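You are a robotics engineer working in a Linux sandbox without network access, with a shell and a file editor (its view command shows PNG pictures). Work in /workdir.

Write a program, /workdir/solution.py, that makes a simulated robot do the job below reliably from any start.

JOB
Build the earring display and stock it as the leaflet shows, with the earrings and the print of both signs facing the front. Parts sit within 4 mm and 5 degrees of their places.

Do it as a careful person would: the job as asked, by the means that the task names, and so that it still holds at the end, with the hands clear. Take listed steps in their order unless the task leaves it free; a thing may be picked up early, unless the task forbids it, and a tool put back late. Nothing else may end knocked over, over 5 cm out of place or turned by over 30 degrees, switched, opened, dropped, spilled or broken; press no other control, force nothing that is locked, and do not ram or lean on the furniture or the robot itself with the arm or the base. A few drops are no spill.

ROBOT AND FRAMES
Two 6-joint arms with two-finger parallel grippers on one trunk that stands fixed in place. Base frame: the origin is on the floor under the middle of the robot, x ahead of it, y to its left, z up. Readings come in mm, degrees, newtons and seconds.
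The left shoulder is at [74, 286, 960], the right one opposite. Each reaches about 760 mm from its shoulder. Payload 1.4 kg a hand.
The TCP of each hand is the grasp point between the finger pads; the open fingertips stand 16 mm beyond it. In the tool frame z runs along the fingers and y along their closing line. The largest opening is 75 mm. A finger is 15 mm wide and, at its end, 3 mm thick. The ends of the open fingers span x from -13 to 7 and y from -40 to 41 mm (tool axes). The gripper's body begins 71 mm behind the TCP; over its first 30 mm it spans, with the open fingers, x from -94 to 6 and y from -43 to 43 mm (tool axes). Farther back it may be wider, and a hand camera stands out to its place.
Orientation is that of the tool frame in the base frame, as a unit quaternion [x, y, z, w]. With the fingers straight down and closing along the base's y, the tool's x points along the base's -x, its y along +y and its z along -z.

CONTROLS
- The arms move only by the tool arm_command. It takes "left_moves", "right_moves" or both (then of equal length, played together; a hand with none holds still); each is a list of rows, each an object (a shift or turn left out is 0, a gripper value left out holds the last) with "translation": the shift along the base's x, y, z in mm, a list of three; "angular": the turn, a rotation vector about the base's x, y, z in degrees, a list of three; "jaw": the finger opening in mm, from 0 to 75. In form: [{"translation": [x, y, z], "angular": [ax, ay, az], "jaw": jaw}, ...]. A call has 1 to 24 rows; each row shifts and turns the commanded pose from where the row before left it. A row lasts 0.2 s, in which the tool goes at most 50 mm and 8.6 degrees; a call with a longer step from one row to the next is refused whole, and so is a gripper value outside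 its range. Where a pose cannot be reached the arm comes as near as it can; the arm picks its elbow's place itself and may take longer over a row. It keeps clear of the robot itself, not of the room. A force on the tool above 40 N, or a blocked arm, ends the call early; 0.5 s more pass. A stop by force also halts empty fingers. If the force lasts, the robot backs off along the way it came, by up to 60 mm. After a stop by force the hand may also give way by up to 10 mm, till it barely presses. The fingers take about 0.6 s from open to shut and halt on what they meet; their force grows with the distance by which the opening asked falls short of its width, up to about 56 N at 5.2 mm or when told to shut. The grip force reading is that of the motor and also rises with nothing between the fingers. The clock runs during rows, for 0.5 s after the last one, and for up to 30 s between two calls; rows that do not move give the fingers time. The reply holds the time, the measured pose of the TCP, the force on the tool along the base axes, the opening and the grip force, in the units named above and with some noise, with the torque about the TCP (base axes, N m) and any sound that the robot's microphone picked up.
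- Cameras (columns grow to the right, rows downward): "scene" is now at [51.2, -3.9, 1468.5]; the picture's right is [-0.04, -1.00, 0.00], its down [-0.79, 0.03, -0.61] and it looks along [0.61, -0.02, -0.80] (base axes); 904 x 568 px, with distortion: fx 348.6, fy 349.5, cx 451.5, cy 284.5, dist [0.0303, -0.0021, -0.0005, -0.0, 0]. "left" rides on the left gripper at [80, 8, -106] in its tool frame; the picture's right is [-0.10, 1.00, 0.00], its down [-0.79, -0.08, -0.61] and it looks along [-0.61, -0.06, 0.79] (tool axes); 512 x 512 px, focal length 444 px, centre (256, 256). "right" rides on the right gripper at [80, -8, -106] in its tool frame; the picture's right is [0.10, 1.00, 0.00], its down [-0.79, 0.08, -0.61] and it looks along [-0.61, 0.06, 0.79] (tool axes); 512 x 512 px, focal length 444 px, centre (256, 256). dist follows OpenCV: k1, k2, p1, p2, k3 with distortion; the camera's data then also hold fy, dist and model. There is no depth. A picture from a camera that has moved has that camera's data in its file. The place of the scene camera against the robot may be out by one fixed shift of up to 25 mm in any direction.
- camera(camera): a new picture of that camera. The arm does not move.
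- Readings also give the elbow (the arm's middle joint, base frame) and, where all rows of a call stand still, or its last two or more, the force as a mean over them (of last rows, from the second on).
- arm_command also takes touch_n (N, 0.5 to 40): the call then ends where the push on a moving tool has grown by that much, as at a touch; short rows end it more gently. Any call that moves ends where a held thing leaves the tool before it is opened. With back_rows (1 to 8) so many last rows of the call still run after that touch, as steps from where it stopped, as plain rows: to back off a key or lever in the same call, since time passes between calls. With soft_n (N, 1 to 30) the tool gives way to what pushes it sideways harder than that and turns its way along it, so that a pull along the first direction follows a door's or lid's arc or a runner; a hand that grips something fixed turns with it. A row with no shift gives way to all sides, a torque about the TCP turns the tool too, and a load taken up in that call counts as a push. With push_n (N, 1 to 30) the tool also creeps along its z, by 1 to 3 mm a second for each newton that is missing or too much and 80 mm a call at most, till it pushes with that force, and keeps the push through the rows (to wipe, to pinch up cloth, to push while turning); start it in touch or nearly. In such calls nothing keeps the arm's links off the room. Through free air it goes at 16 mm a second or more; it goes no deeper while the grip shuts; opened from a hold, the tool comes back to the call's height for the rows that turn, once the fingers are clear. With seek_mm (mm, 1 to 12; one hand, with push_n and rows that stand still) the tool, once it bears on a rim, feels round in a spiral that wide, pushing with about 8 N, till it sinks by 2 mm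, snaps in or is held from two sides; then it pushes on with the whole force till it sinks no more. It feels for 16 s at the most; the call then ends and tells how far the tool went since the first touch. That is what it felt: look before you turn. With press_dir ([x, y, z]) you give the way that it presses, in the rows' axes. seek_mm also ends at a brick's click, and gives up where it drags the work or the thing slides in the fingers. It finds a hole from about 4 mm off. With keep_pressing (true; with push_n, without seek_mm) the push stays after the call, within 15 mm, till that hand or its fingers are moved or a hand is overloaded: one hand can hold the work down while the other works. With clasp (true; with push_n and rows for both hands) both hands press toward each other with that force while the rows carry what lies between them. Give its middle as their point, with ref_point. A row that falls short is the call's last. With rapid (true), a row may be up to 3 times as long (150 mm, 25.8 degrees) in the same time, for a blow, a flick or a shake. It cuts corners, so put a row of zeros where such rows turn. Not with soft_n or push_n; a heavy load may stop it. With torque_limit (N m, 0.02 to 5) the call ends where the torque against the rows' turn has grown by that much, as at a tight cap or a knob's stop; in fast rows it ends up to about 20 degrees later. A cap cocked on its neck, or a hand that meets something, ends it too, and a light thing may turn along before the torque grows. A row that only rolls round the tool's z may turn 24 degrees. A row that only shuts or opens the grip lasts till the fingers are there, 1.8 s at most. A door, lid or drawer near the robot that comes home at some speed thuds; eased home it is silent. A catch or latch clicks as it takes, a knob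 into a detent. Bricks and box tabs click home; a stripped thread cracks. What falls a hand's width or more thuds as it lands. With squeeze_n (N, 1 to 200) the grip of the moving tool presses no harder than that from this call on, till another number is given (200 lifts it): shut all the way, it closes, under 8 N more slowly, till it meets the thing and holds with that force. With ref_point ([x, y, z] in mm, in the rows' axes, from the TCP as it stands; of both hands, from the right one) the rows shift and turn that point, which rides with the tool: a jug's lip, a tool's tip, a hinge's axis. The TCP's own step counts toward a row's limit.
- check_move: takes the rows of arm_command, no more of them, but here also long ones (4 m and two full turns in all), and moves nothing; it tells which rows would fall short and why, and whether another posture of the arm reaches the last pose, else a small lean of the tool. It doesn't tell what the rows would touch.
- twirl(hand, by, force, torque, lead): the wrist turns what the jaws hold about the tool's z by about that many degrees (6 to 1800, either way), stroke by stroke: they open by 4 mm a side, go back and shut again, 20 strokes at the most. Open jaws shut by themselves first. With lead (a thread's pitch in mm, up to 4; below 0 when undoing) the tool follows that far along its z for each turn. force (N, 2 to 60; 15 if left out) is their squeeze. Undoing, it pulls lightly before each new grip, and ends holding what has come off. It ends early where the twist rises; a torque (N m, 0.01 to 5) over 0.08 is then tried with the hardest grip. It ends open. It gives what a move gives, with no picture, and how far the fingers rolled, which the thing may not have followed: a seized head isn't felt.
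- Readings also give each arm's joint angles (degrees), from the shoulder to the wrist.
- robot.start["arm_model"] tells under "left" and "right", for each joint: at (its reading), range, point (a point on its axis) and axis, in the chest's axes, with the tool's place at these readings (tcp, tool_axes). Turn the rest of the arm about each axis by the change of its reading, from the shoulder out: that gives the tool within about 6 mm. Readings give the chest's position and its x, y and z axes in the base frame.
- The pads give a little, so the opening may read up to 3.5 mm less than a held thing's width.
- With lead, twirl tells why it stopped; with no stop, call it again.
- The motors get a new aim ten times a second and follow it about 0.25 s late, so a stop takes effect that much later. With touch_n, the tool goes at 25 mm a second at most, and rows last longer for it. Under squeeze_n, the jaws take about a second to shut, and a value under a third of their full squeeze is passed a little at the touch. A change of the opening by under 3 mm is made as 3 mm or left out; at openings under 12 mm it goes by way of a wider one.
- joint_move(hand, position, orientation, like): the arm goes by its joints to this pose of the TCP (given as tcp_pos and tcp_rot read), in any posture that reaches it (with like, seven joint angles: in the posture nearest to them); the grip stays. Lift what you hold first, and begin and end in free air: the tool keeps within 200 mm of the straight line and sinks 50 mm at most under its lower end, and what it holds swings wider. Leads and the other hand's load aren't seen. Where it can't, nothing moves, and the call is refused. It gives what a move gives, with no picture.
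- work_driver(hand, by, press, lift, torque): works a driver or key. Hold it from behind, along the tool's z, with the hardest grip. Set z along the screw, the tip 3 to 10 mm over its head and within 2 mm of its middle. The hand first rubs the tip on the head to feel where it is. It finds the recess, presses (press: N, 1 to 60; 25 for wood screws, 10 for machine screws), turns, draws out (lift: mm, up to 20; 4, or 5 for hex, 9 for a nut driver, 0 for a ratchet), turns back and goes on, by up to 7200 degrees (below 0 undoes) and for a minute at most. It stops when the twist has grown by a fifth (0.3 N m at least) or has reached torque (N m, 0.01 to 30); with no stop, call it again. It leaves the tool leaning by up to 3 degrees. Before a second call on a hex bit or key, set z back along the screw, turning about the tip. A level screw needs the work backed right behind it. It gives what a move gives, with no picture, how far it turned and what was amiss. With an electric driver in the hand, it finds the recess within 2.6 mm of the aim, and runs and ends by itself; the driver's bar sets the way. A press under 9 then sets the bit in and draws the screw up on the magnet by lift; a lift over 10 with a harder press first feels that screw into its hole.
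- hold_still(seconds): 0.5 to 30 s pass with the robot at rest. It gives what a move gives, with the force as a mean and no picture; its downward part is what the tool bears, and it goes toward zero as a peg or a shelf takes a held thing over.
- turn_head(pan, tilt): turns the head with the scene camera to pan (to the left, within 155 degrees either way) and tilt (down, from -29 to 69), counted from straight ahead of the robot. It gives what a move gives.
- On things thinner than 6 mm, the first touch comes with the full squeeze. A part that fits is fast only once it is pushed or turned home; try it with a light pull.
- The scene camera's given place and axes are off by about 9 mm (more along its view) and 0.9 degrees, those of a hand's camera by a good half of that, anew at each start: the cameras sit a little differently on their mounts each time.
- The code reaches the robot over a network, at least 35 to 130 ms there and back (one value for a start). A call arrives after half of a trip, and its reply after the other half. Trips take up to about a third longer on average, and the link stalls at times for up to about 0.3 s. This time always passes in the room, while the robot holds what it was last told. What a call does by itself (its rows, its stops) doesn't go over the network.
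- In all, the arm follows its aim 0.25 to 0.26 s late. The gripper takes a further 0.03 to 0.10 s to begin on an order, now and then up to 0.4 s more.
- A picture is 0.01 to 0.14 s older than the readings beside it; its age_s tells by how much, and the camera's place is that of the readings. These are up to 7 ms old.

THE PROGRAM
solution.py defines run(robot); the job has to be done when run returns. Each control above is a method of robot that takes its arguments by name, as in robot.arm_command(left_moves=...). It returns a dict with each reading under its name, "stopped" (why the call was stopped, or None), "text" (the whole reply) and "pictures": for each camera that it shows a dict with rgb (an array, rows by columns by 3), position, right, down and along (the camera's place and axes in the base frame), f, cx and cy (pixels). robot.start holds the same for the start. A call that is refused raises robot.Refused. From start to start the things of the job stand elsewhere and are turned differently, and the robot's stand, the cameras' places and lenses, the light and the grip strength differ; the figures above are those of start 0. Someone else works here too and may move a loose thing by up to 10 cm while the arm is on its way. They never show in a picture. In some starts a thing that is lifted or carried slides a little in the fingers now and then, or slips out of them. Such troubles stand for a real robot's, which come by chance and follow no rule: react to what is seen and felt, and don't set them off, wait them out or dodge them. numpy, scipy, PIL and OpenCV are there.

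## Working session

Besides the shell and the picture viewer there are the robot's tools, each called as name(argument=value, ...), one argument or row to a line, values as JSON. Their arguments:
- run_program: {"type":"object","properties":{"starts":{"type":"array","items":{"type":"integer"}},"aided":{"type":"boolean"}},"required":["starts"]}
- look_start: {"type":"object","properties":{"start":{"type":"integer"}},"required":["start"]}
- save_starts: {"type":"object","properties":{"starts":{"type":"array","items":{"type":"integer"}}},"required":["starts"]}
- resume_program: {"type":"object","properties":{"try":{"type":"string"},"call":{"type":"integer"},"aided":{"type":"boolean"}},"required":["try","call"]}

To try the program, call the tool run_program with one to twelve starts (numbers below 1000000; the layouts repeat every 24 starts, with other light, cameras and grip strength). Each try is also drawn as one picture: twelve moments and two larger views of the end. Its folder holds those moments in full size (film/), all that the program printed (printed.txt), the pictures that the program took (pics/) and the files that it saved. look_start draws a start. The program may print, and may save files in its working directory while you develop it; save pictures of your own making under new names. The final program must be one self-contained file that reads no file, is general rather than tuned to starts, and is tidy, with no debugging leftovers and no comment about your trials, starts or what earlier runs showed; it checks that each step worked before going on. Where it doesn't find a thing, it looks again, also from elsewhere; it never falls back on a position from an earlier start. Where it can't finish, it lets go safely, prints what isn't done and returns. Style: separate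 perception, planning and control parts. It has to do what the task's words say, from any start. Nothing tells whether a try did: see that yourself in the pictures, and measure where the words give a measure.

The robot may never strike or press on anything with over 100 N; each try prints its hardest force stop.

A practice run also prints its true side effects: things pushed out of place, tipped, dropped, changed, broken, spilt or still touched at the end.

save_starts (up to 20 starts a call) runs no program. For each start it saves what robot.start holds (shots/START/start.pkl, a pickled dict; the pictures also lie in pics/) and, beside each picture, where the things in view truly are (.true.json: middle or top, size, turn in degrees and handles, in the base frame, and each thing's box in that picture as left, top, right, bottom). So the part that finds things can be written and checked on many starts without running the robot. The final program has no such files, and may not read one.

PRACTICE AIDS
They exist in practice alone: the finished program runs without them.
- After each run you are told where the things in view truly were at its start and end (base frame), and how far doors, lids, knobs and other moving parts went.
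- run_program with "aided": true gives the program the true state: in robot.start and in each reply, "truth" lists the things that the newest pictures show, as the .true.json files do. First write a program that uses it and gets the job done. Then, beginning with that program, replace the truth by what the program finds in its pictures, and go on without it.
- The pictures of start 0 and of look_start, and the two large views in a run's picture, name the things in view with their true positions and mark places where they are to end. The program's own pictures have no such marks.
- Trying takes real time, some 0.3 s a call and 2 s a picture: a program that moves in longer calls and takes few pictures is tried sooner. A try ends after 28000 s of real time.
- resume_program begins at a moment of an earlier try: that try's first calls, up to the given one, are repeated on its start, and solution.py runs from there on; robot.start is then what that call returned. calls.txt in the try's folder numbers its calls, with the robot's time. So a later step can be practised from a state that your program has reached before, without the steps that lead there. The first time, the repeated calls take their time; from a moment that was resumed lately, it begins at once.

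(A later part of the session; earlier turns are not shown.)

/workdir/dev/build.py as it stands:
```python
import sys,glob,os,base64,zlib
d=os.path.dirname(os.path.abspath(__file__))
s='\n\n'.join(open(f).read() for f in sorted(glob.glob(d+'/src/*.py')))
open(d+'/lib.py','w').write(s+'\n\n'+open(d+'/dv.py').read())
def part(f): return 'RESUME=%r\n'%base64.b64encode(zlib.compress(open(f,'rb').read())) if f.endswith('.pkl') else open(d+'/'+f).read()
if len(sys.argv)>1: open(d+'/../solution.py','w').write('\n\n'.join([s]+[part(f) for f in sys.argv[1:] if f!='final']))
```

```bash
cd /workdir/dev; cat src/h_skills.py src/j_job.py
```

```text
# ======================================================================================
# Control: looking, picking and fitting
# ======================================================================================


class Hands:
    """The two arms at work: one handles a part while the other one's camera watches."""

    def __init__(self, rig):
        self.rig, self.belief, self.arms = rig, rig.belief, rig.arms
        self.fence, self.views = None, []

    def space(self, hand, **options):
        return Space(self.belief, hand, self.fence, **options)

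    def park(self, hand):
        arm = self.arms[hand]
        if travel(arm.joints, PARKED[hand]) > 40:
            arm.follow(route(self.space(hand), arm.joints, PARKED[hand], arm.opening))

    def go(self, hand, q):
        """Takes an arm to a posture; the other arm makes way if need be."""
        arm = self.arms[hand]
        if self.space(hand).room_to_other_arm(q[None], arm.opening)[0] < 25:
            self.park(OTHER[hand])
        try:
            path = route(self.space(hand), arm.joints, q, arm.opening)
        except Setback:
            self.park(OTHER[hand])
            path = route(self.space(hand), arm.joints, q, arm.opening)
        arm.follow(path)

    def look(self, cameras, *subjects, plausible=lambda belief: True):
        """Corrects the belief by a picture from each camera, if they show the subjects about where they are expected."""
        names = list(dict.fromkeys(name for subject in subjects for name in steady_family(self.belief, subject)))
        self.views = views = [self.rig.view(hand) for hand in cameras]
        fit = best_fit(self.belief, views, names, [*cameras, *subjects], plausible)
        good = fit.share() > .35 and all(fit.share(name) > .25 for name in subjects if fit.expected.get(name, 0) > 10)
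        self.note(views, fit, subjects, good)
        if good:
            self.belief.adopt(fit.belief)
        return good

    def note(self, *args):
        pass

    def close_on(self, name, hand, grip):
        """Brings the open jaws round a thing, guided by the hand's camera, and shuts them."""
        arm, belief = self.arms[hand], self.belief
        arm.set_jaw(thickness_of(name) + JAW_PLAY)
        self.go(hand, arm.posture_for(belief.world(name) @ grip @ shift(z=-STAND_OFF)))
        belief.loosen(belief.family(name)[0], lying(2, .8))
        for stand_off in (STAND_OFF - 8, 0):
            if not self.look([hand], name):
                raise Setback(f'the {name} is not where it was')
            tool = belief.world(name) @ grip @ shift(z=-stand_off)
            arm.glide(tool)
            arm.settle(tool, tool @ shift(z=8), np.array([1.5, 1.2, 1.2, 1, 1, 1]), 3)
        self.look([hand], name)
        arm.set_jaw(0)
        self.say('closed', arm.opening, self.rig.grip_force[hand], gap(grip, belief.relative(hand, name)))

    def pick(self, name, hand, grip):
        arm, belief = self.arms[hand], self.belief
        self.close_on(name, hand, grip)
        self.take_in_hand(name, hand)
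        arm.relax()
        arm.glide(shift(z=LIFT) @ belief.world(hand), 5, free=False)
        if not self.look([hand], name):
            raise Setback(f'the {name} is not in the hand')
        self.say('held', arm.opening, gap(grip, belief.relative(hand, name)))

    def take_in_hand(self, name, hand):
        """The closing pads have centred the thing and turned it parallel to themselves."""
        belief = self.belief
        across = X if kind_of(name) == 'side' else Y
        local = belief.relative(name, hand)
        normal = local[:3, :3] @ across
        local = turn(np.cross(normal, Y) * np.sign(normal[1]), 1 / RAD) @ local
        local = shift(y=-local[1, 3]) @ local
        belief.put(name, hand, local, np.zeros(6))
        belief.loosen(name, np.r_[1.2 - .9 * across, .5 + .7 * across], inverse(local)[:3, 3])

    def watch(self, hand, seat, tools):
        """Brings the other hand's camera to where it tells most about the part over its seat."""
        watcher, postures = self.arms[OTHER[hand]], self.arms[hand].posture_for(np.array(tools))
        names = [seat.name] + steady_family(self.belief, 'base')
        if watcher.jaw != WIDE_OPEN:
            watcher.set_jaw(WIDE_OPEN)
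        later = self.belief.copy()
        later.set_joints(hand, later.as_read(hand, postures[-1]))
        later.strain(hand, later.world(seat.name)[:3, 3])
        unsettle_display(later, 1.5)
        later = foresee(later, hand, postures[-1], names)[0]
        space = Space(later, watcher.hand, self.fence)
        for q in postures[:-1]:
            space.avoid_other_arm(q)
        for q in ranked_views(space, seat.frame(later)[:3, 3] + Z * seat.depth, names, seat.concern)[:4]:
            try:
                return watcher.follow(route(self.space(watcher.hand), watcher.joints, q, watcher.opening))
            except Setback:
                pass
        raise Setback(f'no view of the place for the {seat.name}')

    def let_go(self, name, hand, parent):
        self.arms[hand].relax()
        self.belief.hand_over(name, parent)
        self.withdraw(hand, thickness_of(name) + JAW_PLAY)

    def withdraw(self, hand, jaw):
        self.arms[hand].set_jaw(jaw)
        self.arms[hand].glide(self.belief.world(hand) @ shift(z=-STAND_OFF), free=False)

    def back_out(self, hand):
        """Lifts a hand clear of whatever it is near; empty jaws open first."""
        arm, belief = self.arms[hand], self.belief
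        if not belief.riders(hand) and arm.jaw == 0:
            arm.set_jaw(arm.opening + JAW_PLAY)
        if self.space(hand, alone=True).clearance(arm.joints[None], arm.opening)[0] < 15:
            arm.glide(shift(z=35) @ belief.world(hand), 4, free=False)

    def lay_down(self, name, hand, spot):
        """Puts the held thing flat on the table."""
        arm, belief = self.arms[hand], self.belief

        def tool(height):
            return shift(z=height) @ belief.on_table(spot) @ inverse(belief.local[name])

        self.go(hand, arm.posture_for(tool(30)))
        arm.glide(tool(8))
        arm.bear([tool(height) for height in (6, 4, 2, 0, 0, 0)], -np.outer((0, 0, 0, 1, 2, 2), Z), belief.world(name)[:3, 3])
        self.let_go(name, hand, 'table')
        belief.put(name, 'table', flat(belief.spot(name)), lying(4, 2))
        self.look([hand], name)

    def visit(self, hand, target, names, concern, belief=None, **distances):
        """Takes a hand's camera to a telling view of things."""
        space = Space(belief or self.belief, hand, self.fence, alone=True)
        for q in ranked_views(space, target, names, concern, **distances)[:4]:
            try:
                return self.go(hand, q)
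            except Setback:
                pass
        raise Setback(f'no view of the {names[0]} is in reach')

    def stand_up(self, card):
        """Closes the jaws loosely on a leaning card, which brings it upright."""
        belief, shelf = self.belief, self.belief.parent[card]
        cost, hand, grip = choose_grip(belief, self.fence, card, [belief.world(card)], grips=fork_grips())
        self.say('FORK', card, hand, cost, grip[:3, 3], grip[:3, 2])
        if not np.isfinite(cost):
            raise Setback(f'the {card} is out of reach')
        arm = self.arms[hand]
        arm.set_jaw(FORK_OPEN)
        self.go(hand, arm.posture_for(belief.world(card) @ grip @ shift(z=-STAND_OFF)))
        unsettle_display(belief, .5)
        for stand_off in (14, 0):
            if not self.look([hand], shelf):
                raise Setback(f'the {shelf} is not where it was')
            arm.glide(belief.world(card) @ grip @ shift(z=-stand_off))
        for attempt in range(3):
            tool = belief.world(card) @ shift(y=FORK_BIAS) @ grip
            self.look([hand], shelf)
            arm.settle(tool, tool @ shift(z=TIP - 4), np.array([3, .5, 2, 2, 3, 2]), 4)
            arm.set_jaw(FORK_SHUT + 5 * abs(grip[1, 2]))
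            shut = arm.opening
            arm.set_jaw(FORK_OPEN)
            lean = card_lean(belief, self.views, card) if self.look([hand], shelf) else None
            self.say('    forked', shut, gap(belief.world(card) @ grip @ shift(z=TIP - 4), belief.world(hand) @ shift(z=TIP - 4)), lean, self.truth(card))
            if not lean:
                break
        self.withdraw(hand, FORK_OPEN)


FORK_OPEN, FORK_SHUT, FORK_BIAS = 22., 3.5, .8


def steady_family(belief, name):
    """A thing's family without the other cards on the display, which may lean any way."""
    return [other for other in belief.family(name) if other == name or belief.parent[other] not in SHELVES]


SHIFTINESS = {'base': lying(.15, .05), 'side': [.15, .3, .05, .05, .5, .1], 'shelf': [.4, .4, .1, .2, .05, .15],
              'card': [.2, .1, .05, .7, .05, .1], 'price': [.1, .1, .05, .3, .05, .1], 'header': [.5, .3, .1, .5, .05, .1]}


def unsettle_display(belief, sway):
    """Allows for the play of the display's parts, and for its frame swaying sideways by so many degrees."""
    together = {}
    for name in ['base'] + belief.riders('base'):
        belief.loosen(name, SHIFTINESS[kind_of(name)])
        if kind_of(name) == 'side':
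            together[name] = np.r_[0, 0, 0, Y * sway]
            belief.loosen(name, together[name] / 3)
        elif kind_of(name) in ('shelf', 'header'):
            together[name] = np.r_[X * sway * RAD * belief.local[name][2, 3], 0, 0, 0]
    belief.loosen_together(together)


PRESS = 2.5
LEAN_LIMIT = .085


class Fitting:
    """Feels a held part into its seat, one end after the other, under the eyes of both hands' cameras."""

    def __init__(self, hands, hand, seat):
        self.hands, self.belief, self.hand, self.arm, self.seat = hands, hands.belief, hand, hands.arms[hand], seat
        self.force = np.zeros(3)

    def tool_for(self, part):
        return self.seat.placed(self.belief, part) @ inverse(self.belief.local[self.seat.name])

    def miss(self, end):
        return self.seat.miss(self.belief, end)

    def caught(self, end):
        return self.miss(end)[2] < self.seat.depth - 2.5 and abs(self.miss(end)[1]) < 2.5

    def seated(self):
        return max(self.miss(end)[2] for end in (-1, 1)) < 2.5

    def inspect(self, tag='', sway=1.5):
        seat, belief = self.seat, self.belief
        unsettle_display(belief, sway if seat.bridges or seat.kind == 'card' else 0)
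        belief.allow_slip(seat.name, 1 if self.force.any() else .2)
        seen = self.hands.look(HANDS, seat.name, *seat.holders, plausible=seat.possible)
        self.hands.say('   ', tag, self.miss(seat.end), self.miss(-seat.end), gap(np.eye(4), seat.part(belief))[3:], 'lean', np.array(
            [gap(np.eye(4), belief.local[n])[4] for n in belief.riders('base') if kind_of(n) == 'side']))
        if not seen:
            raise Setback(f'the {seat.name} is not seen over its place')

    def steer(self, tag, end, *stages):
        """Takes the part through stages of (rows, pose, force at one end), all in the seat's axes, and looks."""
        seat, belief = self.seat, self.belief
        part, parts, forces = seat.part(belief), [], []
        for rows, next_part, next_force in stages:
            parts += list(between(part, next_part, rows))
            forces += list(np.linspace(self.force, next_force, rows + 1)[1:])
            part, self.force = next_part, next_force
        point = carry(belief.world(seat.name) @ seat.axes, seat.tip(end))
        self.arm.bear([self.tool_for(part) for part in parts], forces @ seat.frame(belief)[:3, :3].T, point)
        self.inspect(tag)

    def run(self):
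        seat, hands = self.seat, self.hands
        hands.go(self.hand, self.arm.posture_for(self.tool_for(seat.approach(25))))
        hands.watch(self.hand, seat, [self.tool_for(part) for part in (seat.approach(25), np.eye(4), seat.approach(0))])
        self.inspect('high', .3)
        first, second = seat.end, -seat.end
        for attempt in range(4):
            if not self.caught(first):
                self.catch(first, lambda place: seat.slanted(first, place, place[1], place[2] + seat.rise, seat.roll))
            if seat.bridges and not self.caught(second):
                self.catch(second, lambda place: seat.slanted(second, place, 0, seat.depth / 2 - 1, seat.roll))
            elif not self.caught(second):
                self.level()
            if self.caught(first) and self.caught(second) and not self.seated():
                self.press_home(3 + attempt)
            if self.seated():
                break
        else:
            raise Setback(f'the {seat.name} does not go home')
        if seat.bridges or seat.kind == 'card':
            self.straighten()
        hands.let_go(seat.name, self.hand, seat.parent)
        self.belief.loosen(seat.name, [.5, .5, 1, 1, 1, .3])
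        unsettle_display(self.belief, 1.5)
        hands.look(HANDS, seat.name, plausible=seat.possible)
        hands.say('    DONE', self.miss(seat.end), self.miss(-seat.end), gap(np.eye(4), seat.part(self.belief))[3:], hands.truth(seat.name))
        if seat.kind == 'card':
            self.belief.put(seat.name, seat.parent, inverse(self.belief.world(seat.parent)) @ seat.placed(self.belief), np.zeros(6))
            hands.say('    lean', card_lean(self.belief, hands.views, seat.name))

    def catch(self, end, pose_at):
        """Sets one end down by its place and sweeps it across until it drops in."""
        seat = self.seat
        feels = X + Y if seat.kind == 'shelf' else Y
        sway = LEAN_LIMIT * (seat.ends[0][1][2] + seat.depth) * X * (seat.kind == 'shelf')
        for attempt in range(5):
            def at(place, height):
                return pose_at(seat.home(self.belief, end) + place + Z * (seat.depth + height))

            landing = seat.landing(seat.end)
            if attempt:
                self.arm.glide(self.tool_for(at(self.miss(end) * (1, 1, 0), 7)), 3, free=False)
            self.force = 0 * Z
            self.arm.glide(self.tool_for(at(landing, 7)), 4, free=end == seat.end)
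            self.inspect('hover')
            self.steer('land', end, (3, at(landing, 0), 0 * Z), (3, at(landing, -1), -PRESS * Z))
            for effort in (2, 3, 3.5):
                miss = self.miss(end)
                if self.caught(end) or np.abs(miss * feels).max() > 6:
                    break
                way, goal = -np.sign(miss) * feels, miss * (1 - feels) * X
                self.steer('sweep', end, (7, at(goal + way * (1 + sway), -1), effort * way / length(way) - PRESS * Z),
                           (4, at(goal, -1), -PRESS * Z))
            if self.caught(end):
                return
        raise Setback(f'the {seat.name} does not catch')

    def level(self):
        """With one corner in the slot: sinks it, slides it to the slot's end and lowers the other corner."""
        seat, end = self.seat, self.seat.end

        def at(x, z, share):
            return seat.slanted(end, np.array([x * end, 0, z]), 0, z + share * max(seat.rise, seat.depth + 4))

        self.steer('sink', end, (3, at(-6, 3, .9), Y - Z), (3, at(-5, 1, 1), -Y - Z), (2, at(-4, 1, 1), -Z))
        along = 2 * end * X
        self.steer('level', end, (4, at(1, 2, 1), along), (3, at(1, 1, .5), along - Z + .7 * Y),
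                   (3, at(1, 0, .2), .7 * along - Z - .7 * Y), (2, at(0, 0, 0), -2 * Z))

    def press_home(self, force):
        """With both ends caught: lowers the part level, shaking it a little."""
        height = self.seat.part(self.belief)[2, 3]
        self.steer('press', 0, (3, shift(z=height * .8), 0 * Z), (3, shift(z=height * .3), X + Y - force / 2 * Z),
                   (3, shift(), -X - Y - force * Z), (2, shift(), -force * Z))

    def straighten(self):
        """Brings the display's frame upright by the part in the hand."""
        seat = self.seat
        for _ in range(3):
            off = frame_lean(self.belief) * RAD * (seat.frame(self.belief)[2, 3] - self.belief.world('base')[2, 3])
            if abs(frame_lean(self.belief)) < 1.2:
                return
            self.steer('upright', 0, (4, shift(x=-off) @ seat.part(self.belief), 0 * Z))


def frame_lean(belief):
    return np.mean([gap(np.eye(4), belief.local[name])[4] for name in belief.riders('base') if kind_of(name) == 'side'])
# ======================================================================================
# The job
# ======================================================================================

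HEAD_TURNS = ((0, 54), (-14, 48), (16, 58))
AWKWARD = 12.


class Job:
    """The leaflet's steps in their order.  After a setback the hands draw back and the table is surveyed anew."""

    def __init__(self, robot):
        self.rig = Rig(robot)
        self.belief, self.hands = self.rig.belief, Hands(self.rig)
        self.sliding = Sliding(self.hands)
        self.picture = self.bench = self.rest_home = None
        self.seats, self.drawn = [], False

    def run(self):
        self.rig.park_both()
        self.survey()
        for hand in HANDS:
            self.attempt(self.calibrate, hand)
        self.mark_out()
        self.rest_home = self.belief.spot('card rest')
        colours = self.picture.card_colours()
        self.attempt(self.place_base, seats_in_order(self.belief, colours))
        self.seats = seats_in_order(self.belief, colours)
        for seat in self.seats:
            self.attempt(self.install, seat)
        self.attempt(self.return_rest)
        self.attempt(self.tidy_cards)

    def attempt(self, step, *subjects, tries=4):
        for left in reversed(range(tries)):
            try:
                return step(*subjects)
            except Setback as setback:
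                print(f'Setback: {setback}.')
                if not left:
                    raise
                self.recover()

    def recover(self):
        for hand in HANDS:
            self.hands.back_out(hand)
        for hand in HANDS:
            self.hands.park(hand)
        self.survey()

    def survey(self):
        for pan, tilt in HEAD_TURNS:
            self.picture = Survey(self.belief, self.rig.scene(pan, tilt))
            missing = self.picture.locate()
            if not missing:
                return self.bench or self.mark_out()
        raise Setback(f'not found: {", ".join(missing)}')

    def mark_out(self):
        self.bench = self.picture.bench()
        self.hands.fence = self.bench.fence

    def calibrate(self, hand):
        """Learns where a hand's camera sits from its fingers, and the arm's errors from the things on the table."""
        hands, belief, arm = self.hands, self.belief, self.rig.arms[hand]
        hands.visit(hand, belief.world('base')[:3, 3], ['base'], lambda later: later.sensitivity(hand, 'base'), near=300)
        for jaw in (25, 50, WIDE_OPEN):
            arm.set_jaw(jaw)
            view = self.rig.view(hand)
            belief.adopt(Fit(belief, lambda guess: dots_of_fingers(guess, view)).belief)
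        if not hands.look([hand], *LOOSE_THINGS):
            raise Setback(f'the {hand} camera does not find the base')
        hands.say('calibrated', hand, belief.offset[hand], gap(MOUNT[hand], belief.local[hand + ' camera']))
        hands.park(hand)

    def place_base(self, seats):
        """Step 1: the base comes to where both arms reach all its seats, facing the front."""
        belief = self.belief
        for hand in HANDS:
            for name in belief.riders(hand):
                self.hands.lay_down(name, hand, self.parking[name])
        path = slide_path(belief, self.bench, choose_workplace(belief, self.bench, seats))
        self.hands.say('WORKPLACE', path[0], path[-1], len(path))
        for name in SHELVES:
            if in_the_way(belief, name, belief.spot(name), path) > 0:
                self.set_aside(name, path)
        self.sliding.move_base(path)

    def set_aside(self, name, path, suits=lambda belief: True):
        """Lays a shelf down elsewhere."""
        hands, belief = self.hands, self.belief
        for spot in parking_spots(belief, self.bench, name, path, OTHER[nearer_hand(belief, 'card rest')])[:120:4]:
            for spot in (spot, spot + (0, 0, 180)):
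                cost, hand, grip = choose_grip(belief, hands.fence, name, [belief.on_table(spot)])
                if np.isfinite(cost) and suits(belief.moved(name, spot)):
                    hands.say('PARK', name, belief.spot(name), spot, hand, cost)
                    self.parking = {name: spot}
                    hands.pick(name, hand, grip)
                    return hands.lay_down(name, hand, spot)
        raise Setback(f'no place to put the {name} aside')

    def grip_cost(self, belief, seat):
        """The cost of the best grip for a seat; a shelf is taken to lie whichever way round suits better."""
        cost = seat.best_grip(belief, self.bench.fence)[0]
        if seat.kind == 'shelf':
            belief.swap_ends(seat.name)
            other = seat.best_grip(belief, self.bench.fence)[0]
            if other < cost:
                return other
            belief.swap_ends(seat.name)
        return cost

    def install(self, seat):
        """Fetches a part, unless it is in a hand already, and puts it in its seat."""
        hands, belief = self.hands, self.belief
        if belief.parent[seat.name] not in HANDS:
            self.bring_within_reach(seat)
            cost, hand, grip = seat.best_grip(belief, hands.fence)
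            if not np.isfinite(cost):
                raise Setback(f'no grip on the {seat.name} is in reach')
            hands.say('INSTALL', seat.name, hand, cost, seat.end, grip[:3, 3], grip[:3, 2])
            hands.pick(seat.name, hand, grip)
        Fitting(hands, belief.parent[seat.name], seat).run()

    def bring_within_reach(self, seat):
        """Where no one grip suits both a part's place and its seat, the part is moved on the way."""
        belief = self.belief
        awkward = self.grip_cost(belief, seat) > AWKWARD
        if belief.parent[seat.name] == 'card rest' and not self.drawn and (awkward or seat.name == handle_of_rest(belief)):
            spot = choose_drawn_spot(belief, self.bench, self.seats[-1])
            if length(stride(belief.spot('card rest'), spot)) > 10:
                self.sliding.draw_rest(spot)
            self.drawn, awkward = True, self.grip_cost(belief, seat) > AWKWARD
        if awkward and seat.kind == 'shelf':
            self.set_aside(seat.name, belief.spot('base')[None], lambda later: self.grip_cost(later, seat) < AWKWARD)
            self.grip_cost(belief, seat)
        elif awkward and seat.kind == 'card' and seat is not self.seats[-4] and belief.parent[seat.name] == 'card rest':
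            self.hands.say('STAGE')
            self.install(slot_seat(seat.name, self.seats[-4].parent, CARD_X, 0, 11))

    def return_rest(self):
        while (back := carry(inverse(flat(self.belief.spot('card rest'))), np.r_[self.rest_home[:2], 0])[1]) > 20:
            self.sliding.push_rest(spot_of(self.belief.world('card rest') @ shift(y=back)))

    def leaning_cards(self):
        """Looks at the cards on the display until it is clear of each how it stands."""
        hands, belief, leans = self.hands, self.belief, dict.fromkeys(CARDS)
        for hand in HANDS * 2:
            unclear = [card for card in CARDS if leans[card] is None]
            if unclear:
                self.rig.arms[hand].set_jaw(WIDE_OPEN)
                unsettle_display(belief, .5)
                later = belief.copy()
                for card in unclear:
                    later.loosen(card, (0, 0, 0, 4, 0, 0))
                hands.visit(hand, np.mean([belief.world(card)[:3, 3] for card in unclear], axis=0) + 30 * Z,
                            steady_family(belief, 'base') + unclear,
                            lambda guess: np.array([guess.sensitivity(card, guess.parent[card])[3] for card in unclear]),
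                            belief=later, near=200)
                if hands.look([hand], 'base'):
                    leans.update({card: card_lean(belief, hands.views, card) for card in unclear})
        hands.say('LEANS', leans, [hands.truth(card) for card in CARDS])
        return [card for card in CARDS if leans[card] != 0]

    def tidy_cards(self):
        for _ in range(4):
            cards = self.leaning_cards()
            if not cards:
                return
            for card in sorted(cards, key=lambda card: -self.belief.world(card)[2, 3]):
                self.hands.stand_up(card)
        raise Setback('some cards keep leaning')


def run(robot):
    job = Job(robot)
    try:
        job.run()
    except Setback as setback:
        print(f'The display is not finished: {setback}.')
    job.recover()
```

```bash
cd /workdir/dev; cat dv.py rec.py fake.py dg.py lay.py
```

```text
# development helpers (not part of the program)
import pickle,sys,time,os
np.set_printoptions(precision=2,suppress=True,linewidth=200)
TRUE_NAME={'display base':'base','stepped side':'side','display shelf':'shelf','header sign':'header','price sign':'price','card rest':'card rest','slotted rest':'side rest'}
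def truth_list(T):
    T=T['things'] if isinstance(T,dict) else T
    return [('card' if 'earring card' in t['name'] else TRUE_NAME[t['name']],t) for t in T if 'earring card' in t['name'] or t['name'] in TRUE_NAME]
def from_truth(belief,T,noise=0,spread=(5,1.5)):
    L=truth_list(T); P=lambda t:flat((*t['centre'][:2],t['yaw'])); of=lambda k:[t for a,t in L if a==k]
    nz=lambda:nudge(RANDOM.normal(0,1,6)*[1,1,0,0,0,.2]*noise)
    for t in of('base'): belief.put('base','table',P(t)@nz(),lying(*spread))
    for i,t in enumerate(of('shelf')): belief.put('shelf %d'%(i+1),'table',P(t)@nz(),lying(*spread))
    s=of('side')
    if len(s)==2: belief.put('side rest','table',flat((*np.mean([t['centre'][:2] for t in s],0),s[0]['yaw']))@nz(),lying(*spread))
    for t in of('header'):
        c=of('card'); belief.put('card rest','table',flat((*np.mean([k['centre'][:2] for k in c],0),t['yaw']))@shift(0,70.5)@nz(),lying(*spread))
    for n,r,l in SUPPLY:
        if r in belief.parent: belief.put(n,r,l,[.3,.6,.1,.1,.6,.2] if kind_of(n)=='side' else [.6,.3,.1,1.5,.1,.4])
def draw_fit(view,fits,k=1.5,text=''):
    im=cv2.resize(view.image.clip(0,255).astype(np.uint8),None,fx=k,fy=k,interpolation=cv2.INTER_CUBIC)
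    m=cv2.resize(view.mask.astype(np.uint8),im.shape[1::-1]); cv2.drawContours(im,cv2.findContours(m,cv2.RETR_LIST,cv2.CHAIN_APPROX_SIMPLE)[0],-1,(80,80,255),1)
    for f in fits:
        if not hasattr(f,'spots'): continue
        for u,t in zip(f.spots.pixels[f.spots.camera==view.camera],f.trust[f.spots.camera==view.camera]): cv2.circle(im,tuple(((u+.5)*k-.5).round().astype(int)),1,(0,255,0) if t>.3 else (255,0,0),-1 if k>1.9 else 0)
    if view.camera!='scene': im=im[::-1,::-1].copy()
    for i,t in enumerate(text.split('\n')): cv2.putText(im,t,(4,14+14*i),0,.45,(255,255,0),1)
    return im
def save_sheet(ims,cols,out='/tmp/s.png'):
    h=max(i.shape[0] for i in ims); w=max(i.shape[1] for i in ims); ims=[np.pad(i,((0,h-i.shape[0]),(0,w-i.shape[1]),(0,0))) for i in ims]; ims+=[ims[0]*0]*(-len(ims)%cols)
    cv2.imwrite(out,np.vstack([np.hstack(ims[i:i+cols]) for i in range(0,len(ims),cols)])[:,:,::-1])
import base64,zlib
class Recorder:
    def __init__(s,robot,n=0): s.r=robot; s.start=robot.start; s.Refused=robot.Refused; s.log=[]; s.n=n; s.truth=robot.start.get('truth'); s.t=robot.start.get('time',0)
    def __getattr__(s,name):
        def call(**kw):
            r=getattr(s.r,name)(**kw); s.n+=1; s.t=r.get('time',s.t)
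            if r.get('truth') is not None: s.truth=r['truth']
            for c,p in r.get('pictures',{}).items(): cv2.imwrite('raw%04d_%s.png'%(s.n,c),np.ascontiguousarray(p['rgb'][:,:,::-1]))
            s.log.append((s.n,name,kw,{k:({c:{a:b for a,b in p.items() if a!='rgb'} for c,p in v.items()} if k=='pictures' else v) for k,v in r.items()})); return r
        return call
    def save(s): pickle.dump(s.log,open('log.pkl','wb'))
def true_of(rob,kind): return [(t['centre'],t['yaw'],t['tilt']) for k,t in truth_list(rob.truth) if k==kind]
def fmt(a): return ' '.join(('%.2f'%x if isinstance(x,float) else np.array2string(x,precision=1,separator=',').replace(' ','') if isinstance(x,np.ndarray) else str(x)) for x in a)
def _say(self,*a): print(self.rig.robot.n,fmt(a))
def _note(self,views,fit,subjects,good):
    n=self.rig.robot.n; t='%.2f s%.1f %s %s'%(fit.share(),fit.surprise,' '.join('%s=%.2f/%d'%(k,fit.share(k),fit.expected.get(k,0)) for k in subjects),'' if good else 'BAD')
    (not good) and print(n,'  look',t); cv2.imwrite('fit%04d.jpg'%n,np.hstack([draw_fit(v,[fit],1.5,'%d %s %s'%(n,v.camera,t)) for v in views])[:,:,::-1]); pickle.dump(dict(self.belief.__dict__,cov=self.belief.cov.astype(np.float32)),open('b%04d.pkl'%n,'wb')); pickle.dump((subjects,list(fit.expected),fit.share(),len(views)),open('n%04d.pkl'%n,'wb'))
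Hands.say=_say; Hands.note=_note
def _truth(self,name):
    rob=self.rig.robot; c=[t for k,t in truth_list(rob.truth or []) if k==kind_of(name)]
    if not c: return '-'
    p=carry(self.belief.world(name),shape_of(name).middle); t=min(c,key=lambda t:length(p-t['centre']))
    return 'T%s/%d/%d'%(str([int(v) for v in t['centre']]).replace(' ',''),t['yaw'],t['tilt']) if length(p-t['centre'])<30 else '-'
Hands.truth=_truth
def _snote(self,name,best,spots): print('   search',name,'%.2f'%best.share() if best else None,best.belief.spot(name).round() if best else '')
Survey.note=_snote
_run=run
def run(robot):
    robot=Recorder(robot)
    try: _run(robot)
    finally: robot.save(); print('end t=%.0f'%robot.t)
# kinematic dry run of the planning on the stored layouts
from lay import *
import lib
class FakeBench:
    def __init__(s,B,e,r):
        P=np.vstack([carry(B.world(n),grid(*shape_of(n).bounds.T)) for n in B.things()]); (_,right,_),(back,left,_)=P.min(0),P.max(0)
        s.b=Bench(e,back,max(left+25,r+965),right,740,np.zeros(MAP_SHAPE,bool)|(np.arange(700)<(700-r-985)/2)); 
class FakeRobot:
    def __init__(s): s.start=None
def make(s):
    B,e,r=belief_of(s); rig=object.__new__(Rig); rig.belief=B; rig.robot=FakeRobot(); rig.grip_force={h:50. for h in HANDS}; rig.tool_reading={}
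    for h in HANDS:
        B.offset[h]=RANDOM.normal(0,1,6)*JOINT_OFFSET_SPREAD*.8; B.read[h]=B.as_read(h,PARKED[h]); rig.tool_reading[h]=np.eye(4)
        B.put(h+' arm',None,np.eye(4),JOINT_OFFSET_SPREAD/5); B.put(h+' camera',h,MOUNT[h],MOUNT_SPREAD/10)
    rig.arms={h:Arm(rig,h) for h in HANDS}
    job=object.__new__(Job); job.rig=rig; job.belief=B; job.hands=Hands(rig); job.sliding=Sliding(job.hands); job.bench=FakeBench(B,e,r).b; job.hands.fence=job.bench.fence; job.drawn=False
    return job
LOG=[]
def put_joints(a,q):
    sl=joint_slack(a.belief.as_read(a.hand,np.array(q))).min(); a.belief.read[a.hand]=a.belief.as_read(a.hand,q[-1]); a.belief.read[a.hand]+=q[-1]-a.joints
    if sl<0: LOG.append('LIMIT%s%.0f'%(a.hand[0],sl))
Arm.move=lambda a,q,free=True:put_joints(a,q)
Arm.bear=lambda a,t,l,p:put_joints(a,a.posture_for(np.array(t)))
Arm.relax=lambda a:None
def set_jaw(a,j,squeeze=200): a.jaw=j; a.belief.opening[a.hand]=j if j else {31.:26.5}.get(a.opening,a.opening-16)
Arm.set_jaw=set_jaw
def look(H,cams,*subjects,**k):
    B=H.belief; names=list(dict.fromkeys(n for s in subjects for n in steady_family(B,s)))
    for h in cams:
        B2,c=foresee(B,h,B.true_joints(h),names); B.cov=B2.cov
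        if c<15: LOG.append('fewdots%d'%c)
    return True
Hands.look=look; Hands.truth=lambda *a:''
def say(H,*a):
    if a[0] in('INSTALL','FORK','DRAW'): LOG.append('%s%s:%s%.0f'%(a[0][0] if a[0][0]!='I' else '',a[1][:2],a[2][0],a[3]))
    if a[0] in('RIM','PUSH'): LOG.append('%s%s%d'%(a[0],a[1][0],a[2]))
    if a[0] in('PARK','STAGE'): LOG.append(a[0])
    if a[0]=='WORKPLACE': LOG.append(str(a[2].round().astype(int)))
Hands.say=say; lib.card_lean=lambda *a:0
def catch(F,end,pose_at): F.arm.glide(F.tool_for(pose_at(F.seat.landing(F.seat.end)+Z*(F.seat.depth+7)))); F.arm.glide(F.tool_for(np.eye(4)))
Fitting.catch=catch
for s in [int(a) for a in sys.argv[1:]]:
    LOG.clear(); t=time.time(); job=make(s); B=job.belief; col=dict(zip(CARDS,'teal white pink teal pink white'.split())); job.rest_home=B.spot('card rest')
    try:
        job.place_base(seats_in_order(B,col))
        job.seats=seats_in_order(B,col)
        for seat in job.seats: job.install(seat)
        job.return_rest(); job.leaning_cards()
        for c in CARDS: job.hands.stand_up(c)
        for h in HANDS: job.hands.park(h)
    except Setback as e: LOG.append('FAIL '+str(e)); pickle.dump((B.__dict__,job.bench),open('/tmp/fail%d.pkl'%s,'wb'))
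    print(s,' '.join(LOG),'t%.0f'%(time.time()-t),flush=True)
import sys; args=sys.argv[1:]; sys.argv=sys.argv[:1]
from fake import *
def load(s):
    job=make(s); d,bench=pickle.load(open('/tmp/fail%d.pkl'%s,'rb')); job.belief.__dict__=d; job.bench=bench; job.hands.fence=bench.fence; return job
def why(job,seat,hand):
    H,B=job.hands,job.belief; poses,costs=grips_for(seat.kind); th=thickness_of(seat.name); here=B.world(seat.name); back=shift(z=-STAND_OFF); arm=H.arms[hand]
    for seat.end in (-1,1):
        goals=[seat.placed(B,p) for p in (seat.approach(25),seat.approach(-4),np.eye(4))]
        stages=[(here@poses,16),(here@poses@back,16),(shift(z=35)@here@poses,0),*[(g@poses,0) for g in goals],(goals[-1]@poses@back,16)]
        sp=H.space(hand,alone=True,ignore=[seat.name]); Q=[arm.posture_for(t) for t,_ in stages]; SL=np.array([sp.slack(q) for q in Q]); CL=np.array([sp.clearance(q,th+p) for q,(_,p) in zip(Q,stages)])
        m=np.minimum(SL.min(0)-2,CL.min(0)-3.5)
        for k in np.argsort(-m)[:2]:
            J=[ 'hsepyr'[np.minimum(q[k]-JOINT_LOW,JOINT_HIGH-q[k]).argmin()] for q in Q]
            print('  end',seat.end,'x%d tilt%d flip%d'%(poses[k,0,3],np.degrees(np.arcsin(poses[k,0,2])),poses[k,1,1]),'slack',' '.join('%d%s'%a for a in zip(SL[:,k],J)),'clear',CL[:,k].round().astype(int))
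if __name__=='__main__':
  for a in args:
    s,n=a.split(':'); job=load(int(s)); B=job.belief; print(a,B.spot('base'),B.spot(n) if n!='header' else '',B.offset['left'],B.offset['right'])
    col=dict(zip(CARDS,'teal white pink teal pink white'.split()))
    seat=shelf_seat(n,2) if 'shelf' in n else [t for t in seats_in_order(B,col) if t.name==n][0]
    if 'card' in n:
        mid=sorted(SHELVES,key=lambda k:B.world(k)[2,3])[1]; seat=slot_seat(n,mid,-CARD_X,0,11)
    why(job,seat,'left' if 'shelf' in n else 'right')
from lib import *
LAY=pickle.load(open('layouts.pkl','rb'))
def belief_of(s):
    B=Belief()
    for h in HANDS: B.read[h]=np.array([20*SIGN[h],-10,100,70,0,0.]); B.opening[h]=75
    T=LAY[s]; from_truth(B,T)
    if 'side rest' not in B.parent:
        B.put('side rest','table',flat((740,270,-90)),lying(1,1))
        for n,r,l in SUPPLY[:2]: B.put(n,r,l,np.zeros(6))
    fan=[t['centre'] for t in T if 'fan van' in t['name']]; fan=fan[0] if fan else {8:(537,-616),13:(437,-766),18:(437,-666),21:(487,-716),1:(537,-716),3:(537,-716)}[s]
    return B,fan[0]-157,fan[1]+216
def top(B,edge,right,k=.42,extra=()):
    im=np.full((int(720*k),int(1000*k),3),255,np.uint8); px=lambda P:np.c_[(right+1000-P[:,1]-20)*k,(edge+620-P[:,0])*k].astype(np.int32)
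    cv2.polylines(im,[px(np.array([[edge,right+1100],[edge,right],[1100,right]]))],False,(0,0,0),1)
    for h in HANDS: cv2.circle(im,tuple(px(ROOT[h][None])[0].tolist()),int(531*k),(200,200,255),1)
    for n,T,c in [(n,B.world(n),(0,120,0)) for n in B.things()]+list(extra):
        s=SHAPES[kind_of(n)]; P=carry(T,grid(*s.bounds.T[:2],(0,))[[0,1,3,2]]); cv2.polylines(im,[px(P)],True,c,1)
        if n=='base': cv2.polylines(im,[px(carry(T,np.array([[-26,-80,0],[26,-80,0.]])))],False,c,2)
    return im
if __name__=='__main__':
    ims=[]
    for s in range(24):
        B,e,r=belief_of(s); im=top(B,e,r); cv2.putText(im,str(s),(5,20),0,.6,(255,0,0),2); ims.append(im)
    save_sheet(ims,4)
```

```bash
cd /workdir/dev; python3 build.py dv.py rec.py; (OMP_NUM_THREADS=1 OPENBLAS_NUM_THREADS=1 nohup python3 fake.py 12 13 14 15 16 17 18 19 20 21 22 23 > /tmp/dry2.txt 2>&1 &) ; ls /workdir/runs | tail -3; cat tl.py rf.py
```

```text
020_start37
020_start61
021_start2
from lib import *
import glob
run=glob.glob('../runs/%s*'%sys.argv[1])[0]; kinds=sys.argv[2].split(','); a,b=(int(x) for x in sys.argv[3:5]) if len(sys.argv)>3 else (0,1e9)
last=None
for n,name,kw,r in pickle.load(open(run+'/log.pkl','rb')):
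    if not a<=n<=b: continue
    if name=='camera' and r.get('truth') is not None: print(n,kw['camera'],[(k,t['centre'],t['yaw'],t['tilt']) for k,t in truth_list(r['truth']) if k in kinds])
    elif name=='arm_command': print(n,[(h[0],len(kw[h+'_moves']),r[h+'_tcp_pos'],r[h+'_force']) for h in HANDS if h+'_moves' in kw],r['text'][r['text'].find('sound'):][:80] if 'sound' in r['text'] else '')
from lib import *
import glob
from PIL import Image
def load(run,n):
    run=glob.glob('../runs/%s*'%run)[0]
    B=object.__new__(Belief); B.__dict__=pickle.load(open('%s/b%04d.pkl'%(run,n),'rb')); B.cov=B.cov.astype(float)
    subjects,names,share,count=pickle.load(open('%s/n%04d.pkl'%(run,n),'rb')); views=[]
    for k in range(n-count+1,n+1):
        f=glob.glob('%s/raw%04d_*.png'%(run,k))[0]; views.append(View(B,f[:-4].split('_')[-1],np.array(Image.open(f).convert('RGB'))))
    return B,views,list(subjects),[str(n) for n in names]
if __name__=='__main__':
    B,views,subjects,names=load(sys.argv[1],int(sys.argv[2])); ims=[]
    print([B.spread(n,views[0].frame) for n in subjects])
    for k in (1,1,2,4):
        b=B.copy(); b.cov=b.cov*k*k; t=time.time(); f=best_fit(b,views,names); print(k,'%.2f %.1f %.2fs'%(f.share(),f.surprise,time.time()-t),[gap(B.relative(n,views[0].frame),f.belief.relative(n,views[0].frame)) for n in subjects]); ims+=[draw_fit(v,[f],1) for v in views]
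    save_sheet(ims,4)
```

run_program(
  starts=[13],
  aided=true,
)

```text
start 13: the program ran to its end; ended at 283 s after 165 calls; force stops 2, the hardest at 44 N; side effects: none; picture: runs/022_start13/film.png
truly, at the start (base frame, mm): display base middle [489.0, -98.0, 750.0], turned -89.0 degrees; stepped side middle [671.0, 199.0, 851.0], turned -116.0 degrees; stepped side middle [636.0, 127.0, 851.0], turned -116.0 degrees; display shelf middle [332.0, 155.0, 746.0], turned -98.0 degrees; display shelf middle [480.0, 220.0, 746.0], turned -78.0 degrees; display shelf middle [344.0, -65.0, 746.0], turned -93.0 degrees; pink earring card middle [444.0, -361.0, 774.0], turned -91.0 degrees; teal earring card middle [375.0, -273.0, 774.0], turned -91.0 degrees; white earring card middle [442.0, -448.0, 774.0], turned -91.0 degrees; pink earring card middle [372.0, -447.0, 774.0], turned -91.0 degrees; teal earring card middle [445.0, -274.0, 774.0], turned -91.0 degrees; white earring card middle [374.0, -360.0, 774.0], turned -91.0 degrees; header sign middle [585.0, -363.0, 766.0], turned -91.0 degrees; price sign middle [515.0, -362.0, 765.0], turned -91.0 degrees; card rest middle [480.0, -362.0, 749.0], turned -91.0 degrees
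truly, at the end (base frame, mm): display base middle [390.0, -51.0, 750.0], turned -92.0 degrees; stepped side middle [671.0, 199.0, 851.0], turned -116.0 degrees; stepped side middle [636.0, 127.0, 851.0], turned -116.0 degrees; display shelf middle [314.0, 211.0, 746.0], turned 90.0 degrees; display shelf middle [480.0, 220.0, 746.0], turned -78.0 degrees; display shelf middle [406.0, 268.0, 746.0], turned 105.0 degrees; pink earring card middle [444.0, -361.0, 774.0], turned -91.0 degrees; teal earring card middle [375.0, -273.0, 774.0], turned -91.0 degrees; white earring card middle [442.0, -448.0, 774.0], turned -91.0 degrees; pink earring card middle [372.0, -447.0, 774.0], turned -91.0 degrees; teal earring card middle [445.0, -274.0, 774.0], turned -91.0 degrees; white earring card middle [374.0, -360.0, 774.0], turned -91.0 degrees; header sign middle [585.0, -363.0, 766.0], turned -91.0 degrees; price sign middle [515.0, -362.0, 765.0], turned -91.0 degrees; candle lid middle [400.0, 520.0, 748.0], turned -90.0 degrees; candle lid middle [400.0, 435.0, 748.0], turned -90.0 degrees
-0.9]
69   look 0.10 s3.3 base=0.10/46 BAD
Setback: the base is not where it was.
   search base 0.84 [562. -61. -89.]
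72 WORKPLACE [562.5,-60.7,-89.] [355.,-40.,-90.] 29
72 RIM left 29 29 [-101.8,-39.6,28.1] [-0.,0.3,-1.]
84    rim [-0.3,0.,-0.4,-0.1,-0.,0.2]
88    slide [-37.3,3.4,-0.1] lag [-24.9,3.2,-1.9] F 8.00 slip [1.1,0.2,-0.3,1.5,-5.3,-0.2] 26.60
91    slide [-39.7,4.5,-1.9] lag [-12.7,3.3,-1.9] F 14.28 slip [3.3,0.1,-0.1,1.1,-2.5,0.1] 26.60
94    slide [-34.9,5.2,-1.9] lag [-7.,2.9,-1.8] F 17.55 slip [5.8,0.1,-1.2,1.,-1.2,0.2] 26.60
97    slide [-37.,5.1,-2.6] lag [-6.6,2.5,-1.9] F 19.43 slip [9.1,0.1,-2.5,1.1,-0.2,0.2] 26.60
100    slide [-36.7,4.5,-2.9] lag [-4.5,4.2,-0.5] F 20.00 slip [10.3,0.1,-3.2,1.7,0.2,0.] 26.60
103    slide [-34.4,7.,-1.2] lag [-3.8,4.,0.8] F 20.00 slip [10.8,0.2,-4.2,1.5,0.6,-0.1] 26.60
106    slide [-32.9,9.,0.9] lag [-9.,5.8,2.6] F 20.00 slip [11.3,0.3,-4.8,1.9,-0.5,-0.5] 26.60
Setback: the base has slipped from the hand.
111 WORKPLACE [378.5,-48.2,-91.2] [355.,-40.,-90.] 7
111 RIM left 7 7 [-101.8,-39.6,28.1] [-0.,0.3,-1.]
120    rim [1.4,1.9,2.3,-0.3,0.3,0.]
124    slide [-25.2,5.1,0.2] lag [-19.1,3.2,-0.5] F 8.00 slip [1.5,-0.,-0.6,1.,-4.1,-0.1] 26.60
127    slide [-19.1,3.2,-0.5] lag [-9.5,8.9,3.2] F 12.85 slip [1.1,-0.4,-0.4,1.1,-0.7,2.1] 27.00
130    slide [-13.4,10.3,3.7] lag [-7.5,10.6,5.7] F 15.53 slip [0.9,-1.1,0.3,-0.8,3.9,6.9] 28.40
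133    slide [-7.5,10.6,5.7] lag [0.8,7.4,4.1] F 18.86 slip [-4.7,-1.1,2.2,-2.8,12.7,7.7] 28.40
Setback: stopped: stopped in row 6 (left hand): the force on the tool passed its limit at 41 N (the readings are from after the stop); the commanded pose is now the measured one.
140 WORKPLACE [354.2,-47.4,-91.8] [355.,-40.,-90.] 4
140 RIM left 4 4 [-101.8,-41.8,28.1] [-0.,0.5,-0.9]
149    rim [-0.1,-0.3,-0.8,-0.3,0.1,0.]
153    slide [-16.5,5.8,1.] lag [-15.1,8.1,2.1] F 8.00 slip [-0.4,-0.2,-0.1,-1.2,3.,1.2] 26.60
156    slide [-15.1,8.1,2.1] lag [-15.3,8.3,2.2] F 12.27 slip [-1.4,-0.9,1.,-3.7,9.4,6.7] 28.10
159    slide [-15.3,8.3,2.2] lag [-3.4,6.8,6.7] F 16.65 slip [-8.,-2.1,3.3,-7.4,19.5,8.] 28.10
Setback: stopped: stopped in row 4 (left hand): the force on the tool passed its limit at 44 N (the readings are from after the stop); the commanded pose is now the measured one.
The display is not finished: stopped: stopped in row 4 (left hand): the force on the tool passed its limit at 44 N (the readings are from after the stop); the commanded pose is now the measured one.
end t=283
```

```bash
cd /workdir/runs/022_start13; cut -c1-200 printed.txt | head -30; ls | grep -v -e '^raw' -e '^b0' -e '^n0' | tr '\n' ' '
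```

```text
   search card rest 0.80 [ 473. -369.  -92.]
   search side rest 0.75 [ 654.  155. -117.]
   search base 0.80 [ 485. -103.  -90.]
   search shelf 1 0.79 [341. -68.  86.]
   search shelf 2 0.74 [483. 215. 100.]
   search shelf 3 0.73 [333. 152.  81.]
12 calibrated left [-0.4,0.1,0.1,3.3,1.9,-0.1] [2.5,-2.9,5.1,-0.1,0.4,-0.1]
21 calibrated right [0.3,-0.4,0.9,0.7,0.3,-1.9] [3.5,-0.1,-4.3,0.,-0.2,-0.2]
22 WORKPLACE [479.7,-94.9,-88.7] [355.,-40.,-90.] 20
22 PARK shelf 1 [333.9,-63.,87.2] [390.,275.,-75.] left 2.19
35 closed 35.60 49.60 [-4.,1.6,-1.5,-0.2,-0.4,0.5]
38 held 35.60 [-3.,-0.1,-0.8,-0.,-0.2,0.3]
46 PARK shelf 3 [320.1,160.3,82.5] [300.,215.,-90.] left 1.99
55 closed 35.30 50.00 [-0.4,-0.3,0.2,0.2,-0.1,-0.1]
58 held 35.30 [-0.4,-0.,0.2,0.,0.,-0.1]
66 RIM left 20 20 [-101.8,-41.8,28.1] [-0.,0.5,-0.9]
69   look 0.10 s3.3 base=0.10/46 BAD
Setback: the base is not where it was.
   search base 0.84 [562. -61. -89.]
72 WORKPLACE [562.5,-60.7,-89.] [355.,-40.,-90.] 29
72 RIM left 29 29 [-101.8,-39.6,28.1] [-0.,0.3,-1.]
84    rim [-0.3,0.,-0.4,-0.1,-0.,0.2]
88    slide [-37.3,3.4,-0.1] lag [-24.9,3.2,-1.9] F 8.00 slip [1.1,0.2,-0.3,1.5,-5.3,-0.2] 26.60
91    slide [-39.7,4.5,-1.9] lag [-12.7,3.3,-1.9] F 14.28 slip [3.3,0.1,-0.1,1.1,-2.5,0.1] 26.60
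94    slide [-34.9,5.2,-1.9] lag [-7.,2.9,-1.8] F 17.55 slip [5.8,0.1,-1.2,1.,-1.2,0.2] 26.60
97    slide [-37.,5.1,-2.6] lag [-6.6,2.5,-1.9] F 19.43 slip [9.1,0.1,-2.5,1.1,-0.2,0.2] 26.60
100    slide [-36.7,4.5,-2.9] lag [-4.5,4.2,-0.5] F 20.00 slip [10.3,0.1,-3.2,1.7,0.2,0.] 26.60
103    slide [-34.4,7.,-1.2] lag [-3.8,4.,0.8] F 20.00 slip [10.8,0.2,-4.2,1.5,0.6,-0.1] 26.60
106    slide [-32.9,9.,0.9] lag [-9.,5.8,2.6] F 20.00 slip [11.3,0.3,-4.8,1.9,-0.5,-0.5] 26.60
Setback: the base has slipped from the hand.
calls.txt film film.png fit0012.jpg fit0021.jpg fit0026.jpg fit0031.jpg fit0034.jpg fit0038.jpg fit0046.jpg fit0050.jpg fit0052.jpg fit0054.jpg fit0058.jpg fit0066.jpg fit0069.jpg fit0075.jpg fit0077.jpg fit0084.jpg fit0088.jpg fit0091.jpg fit0094.jpg fit0097.jpg fit0100.jpg fit0103.jpg fit0106.jpg fit0114.jpg fit0116.jpg fit0120.jpg fit0124.jpg fit0127.jpg fit0130.jpg fit0133.jpg fit0143.jpg fit0145.jpg fit0149.jpg fit0153.jpg fit0156.jpg fit0159.jpg log.pkl pics printed.txt solution.py 
```

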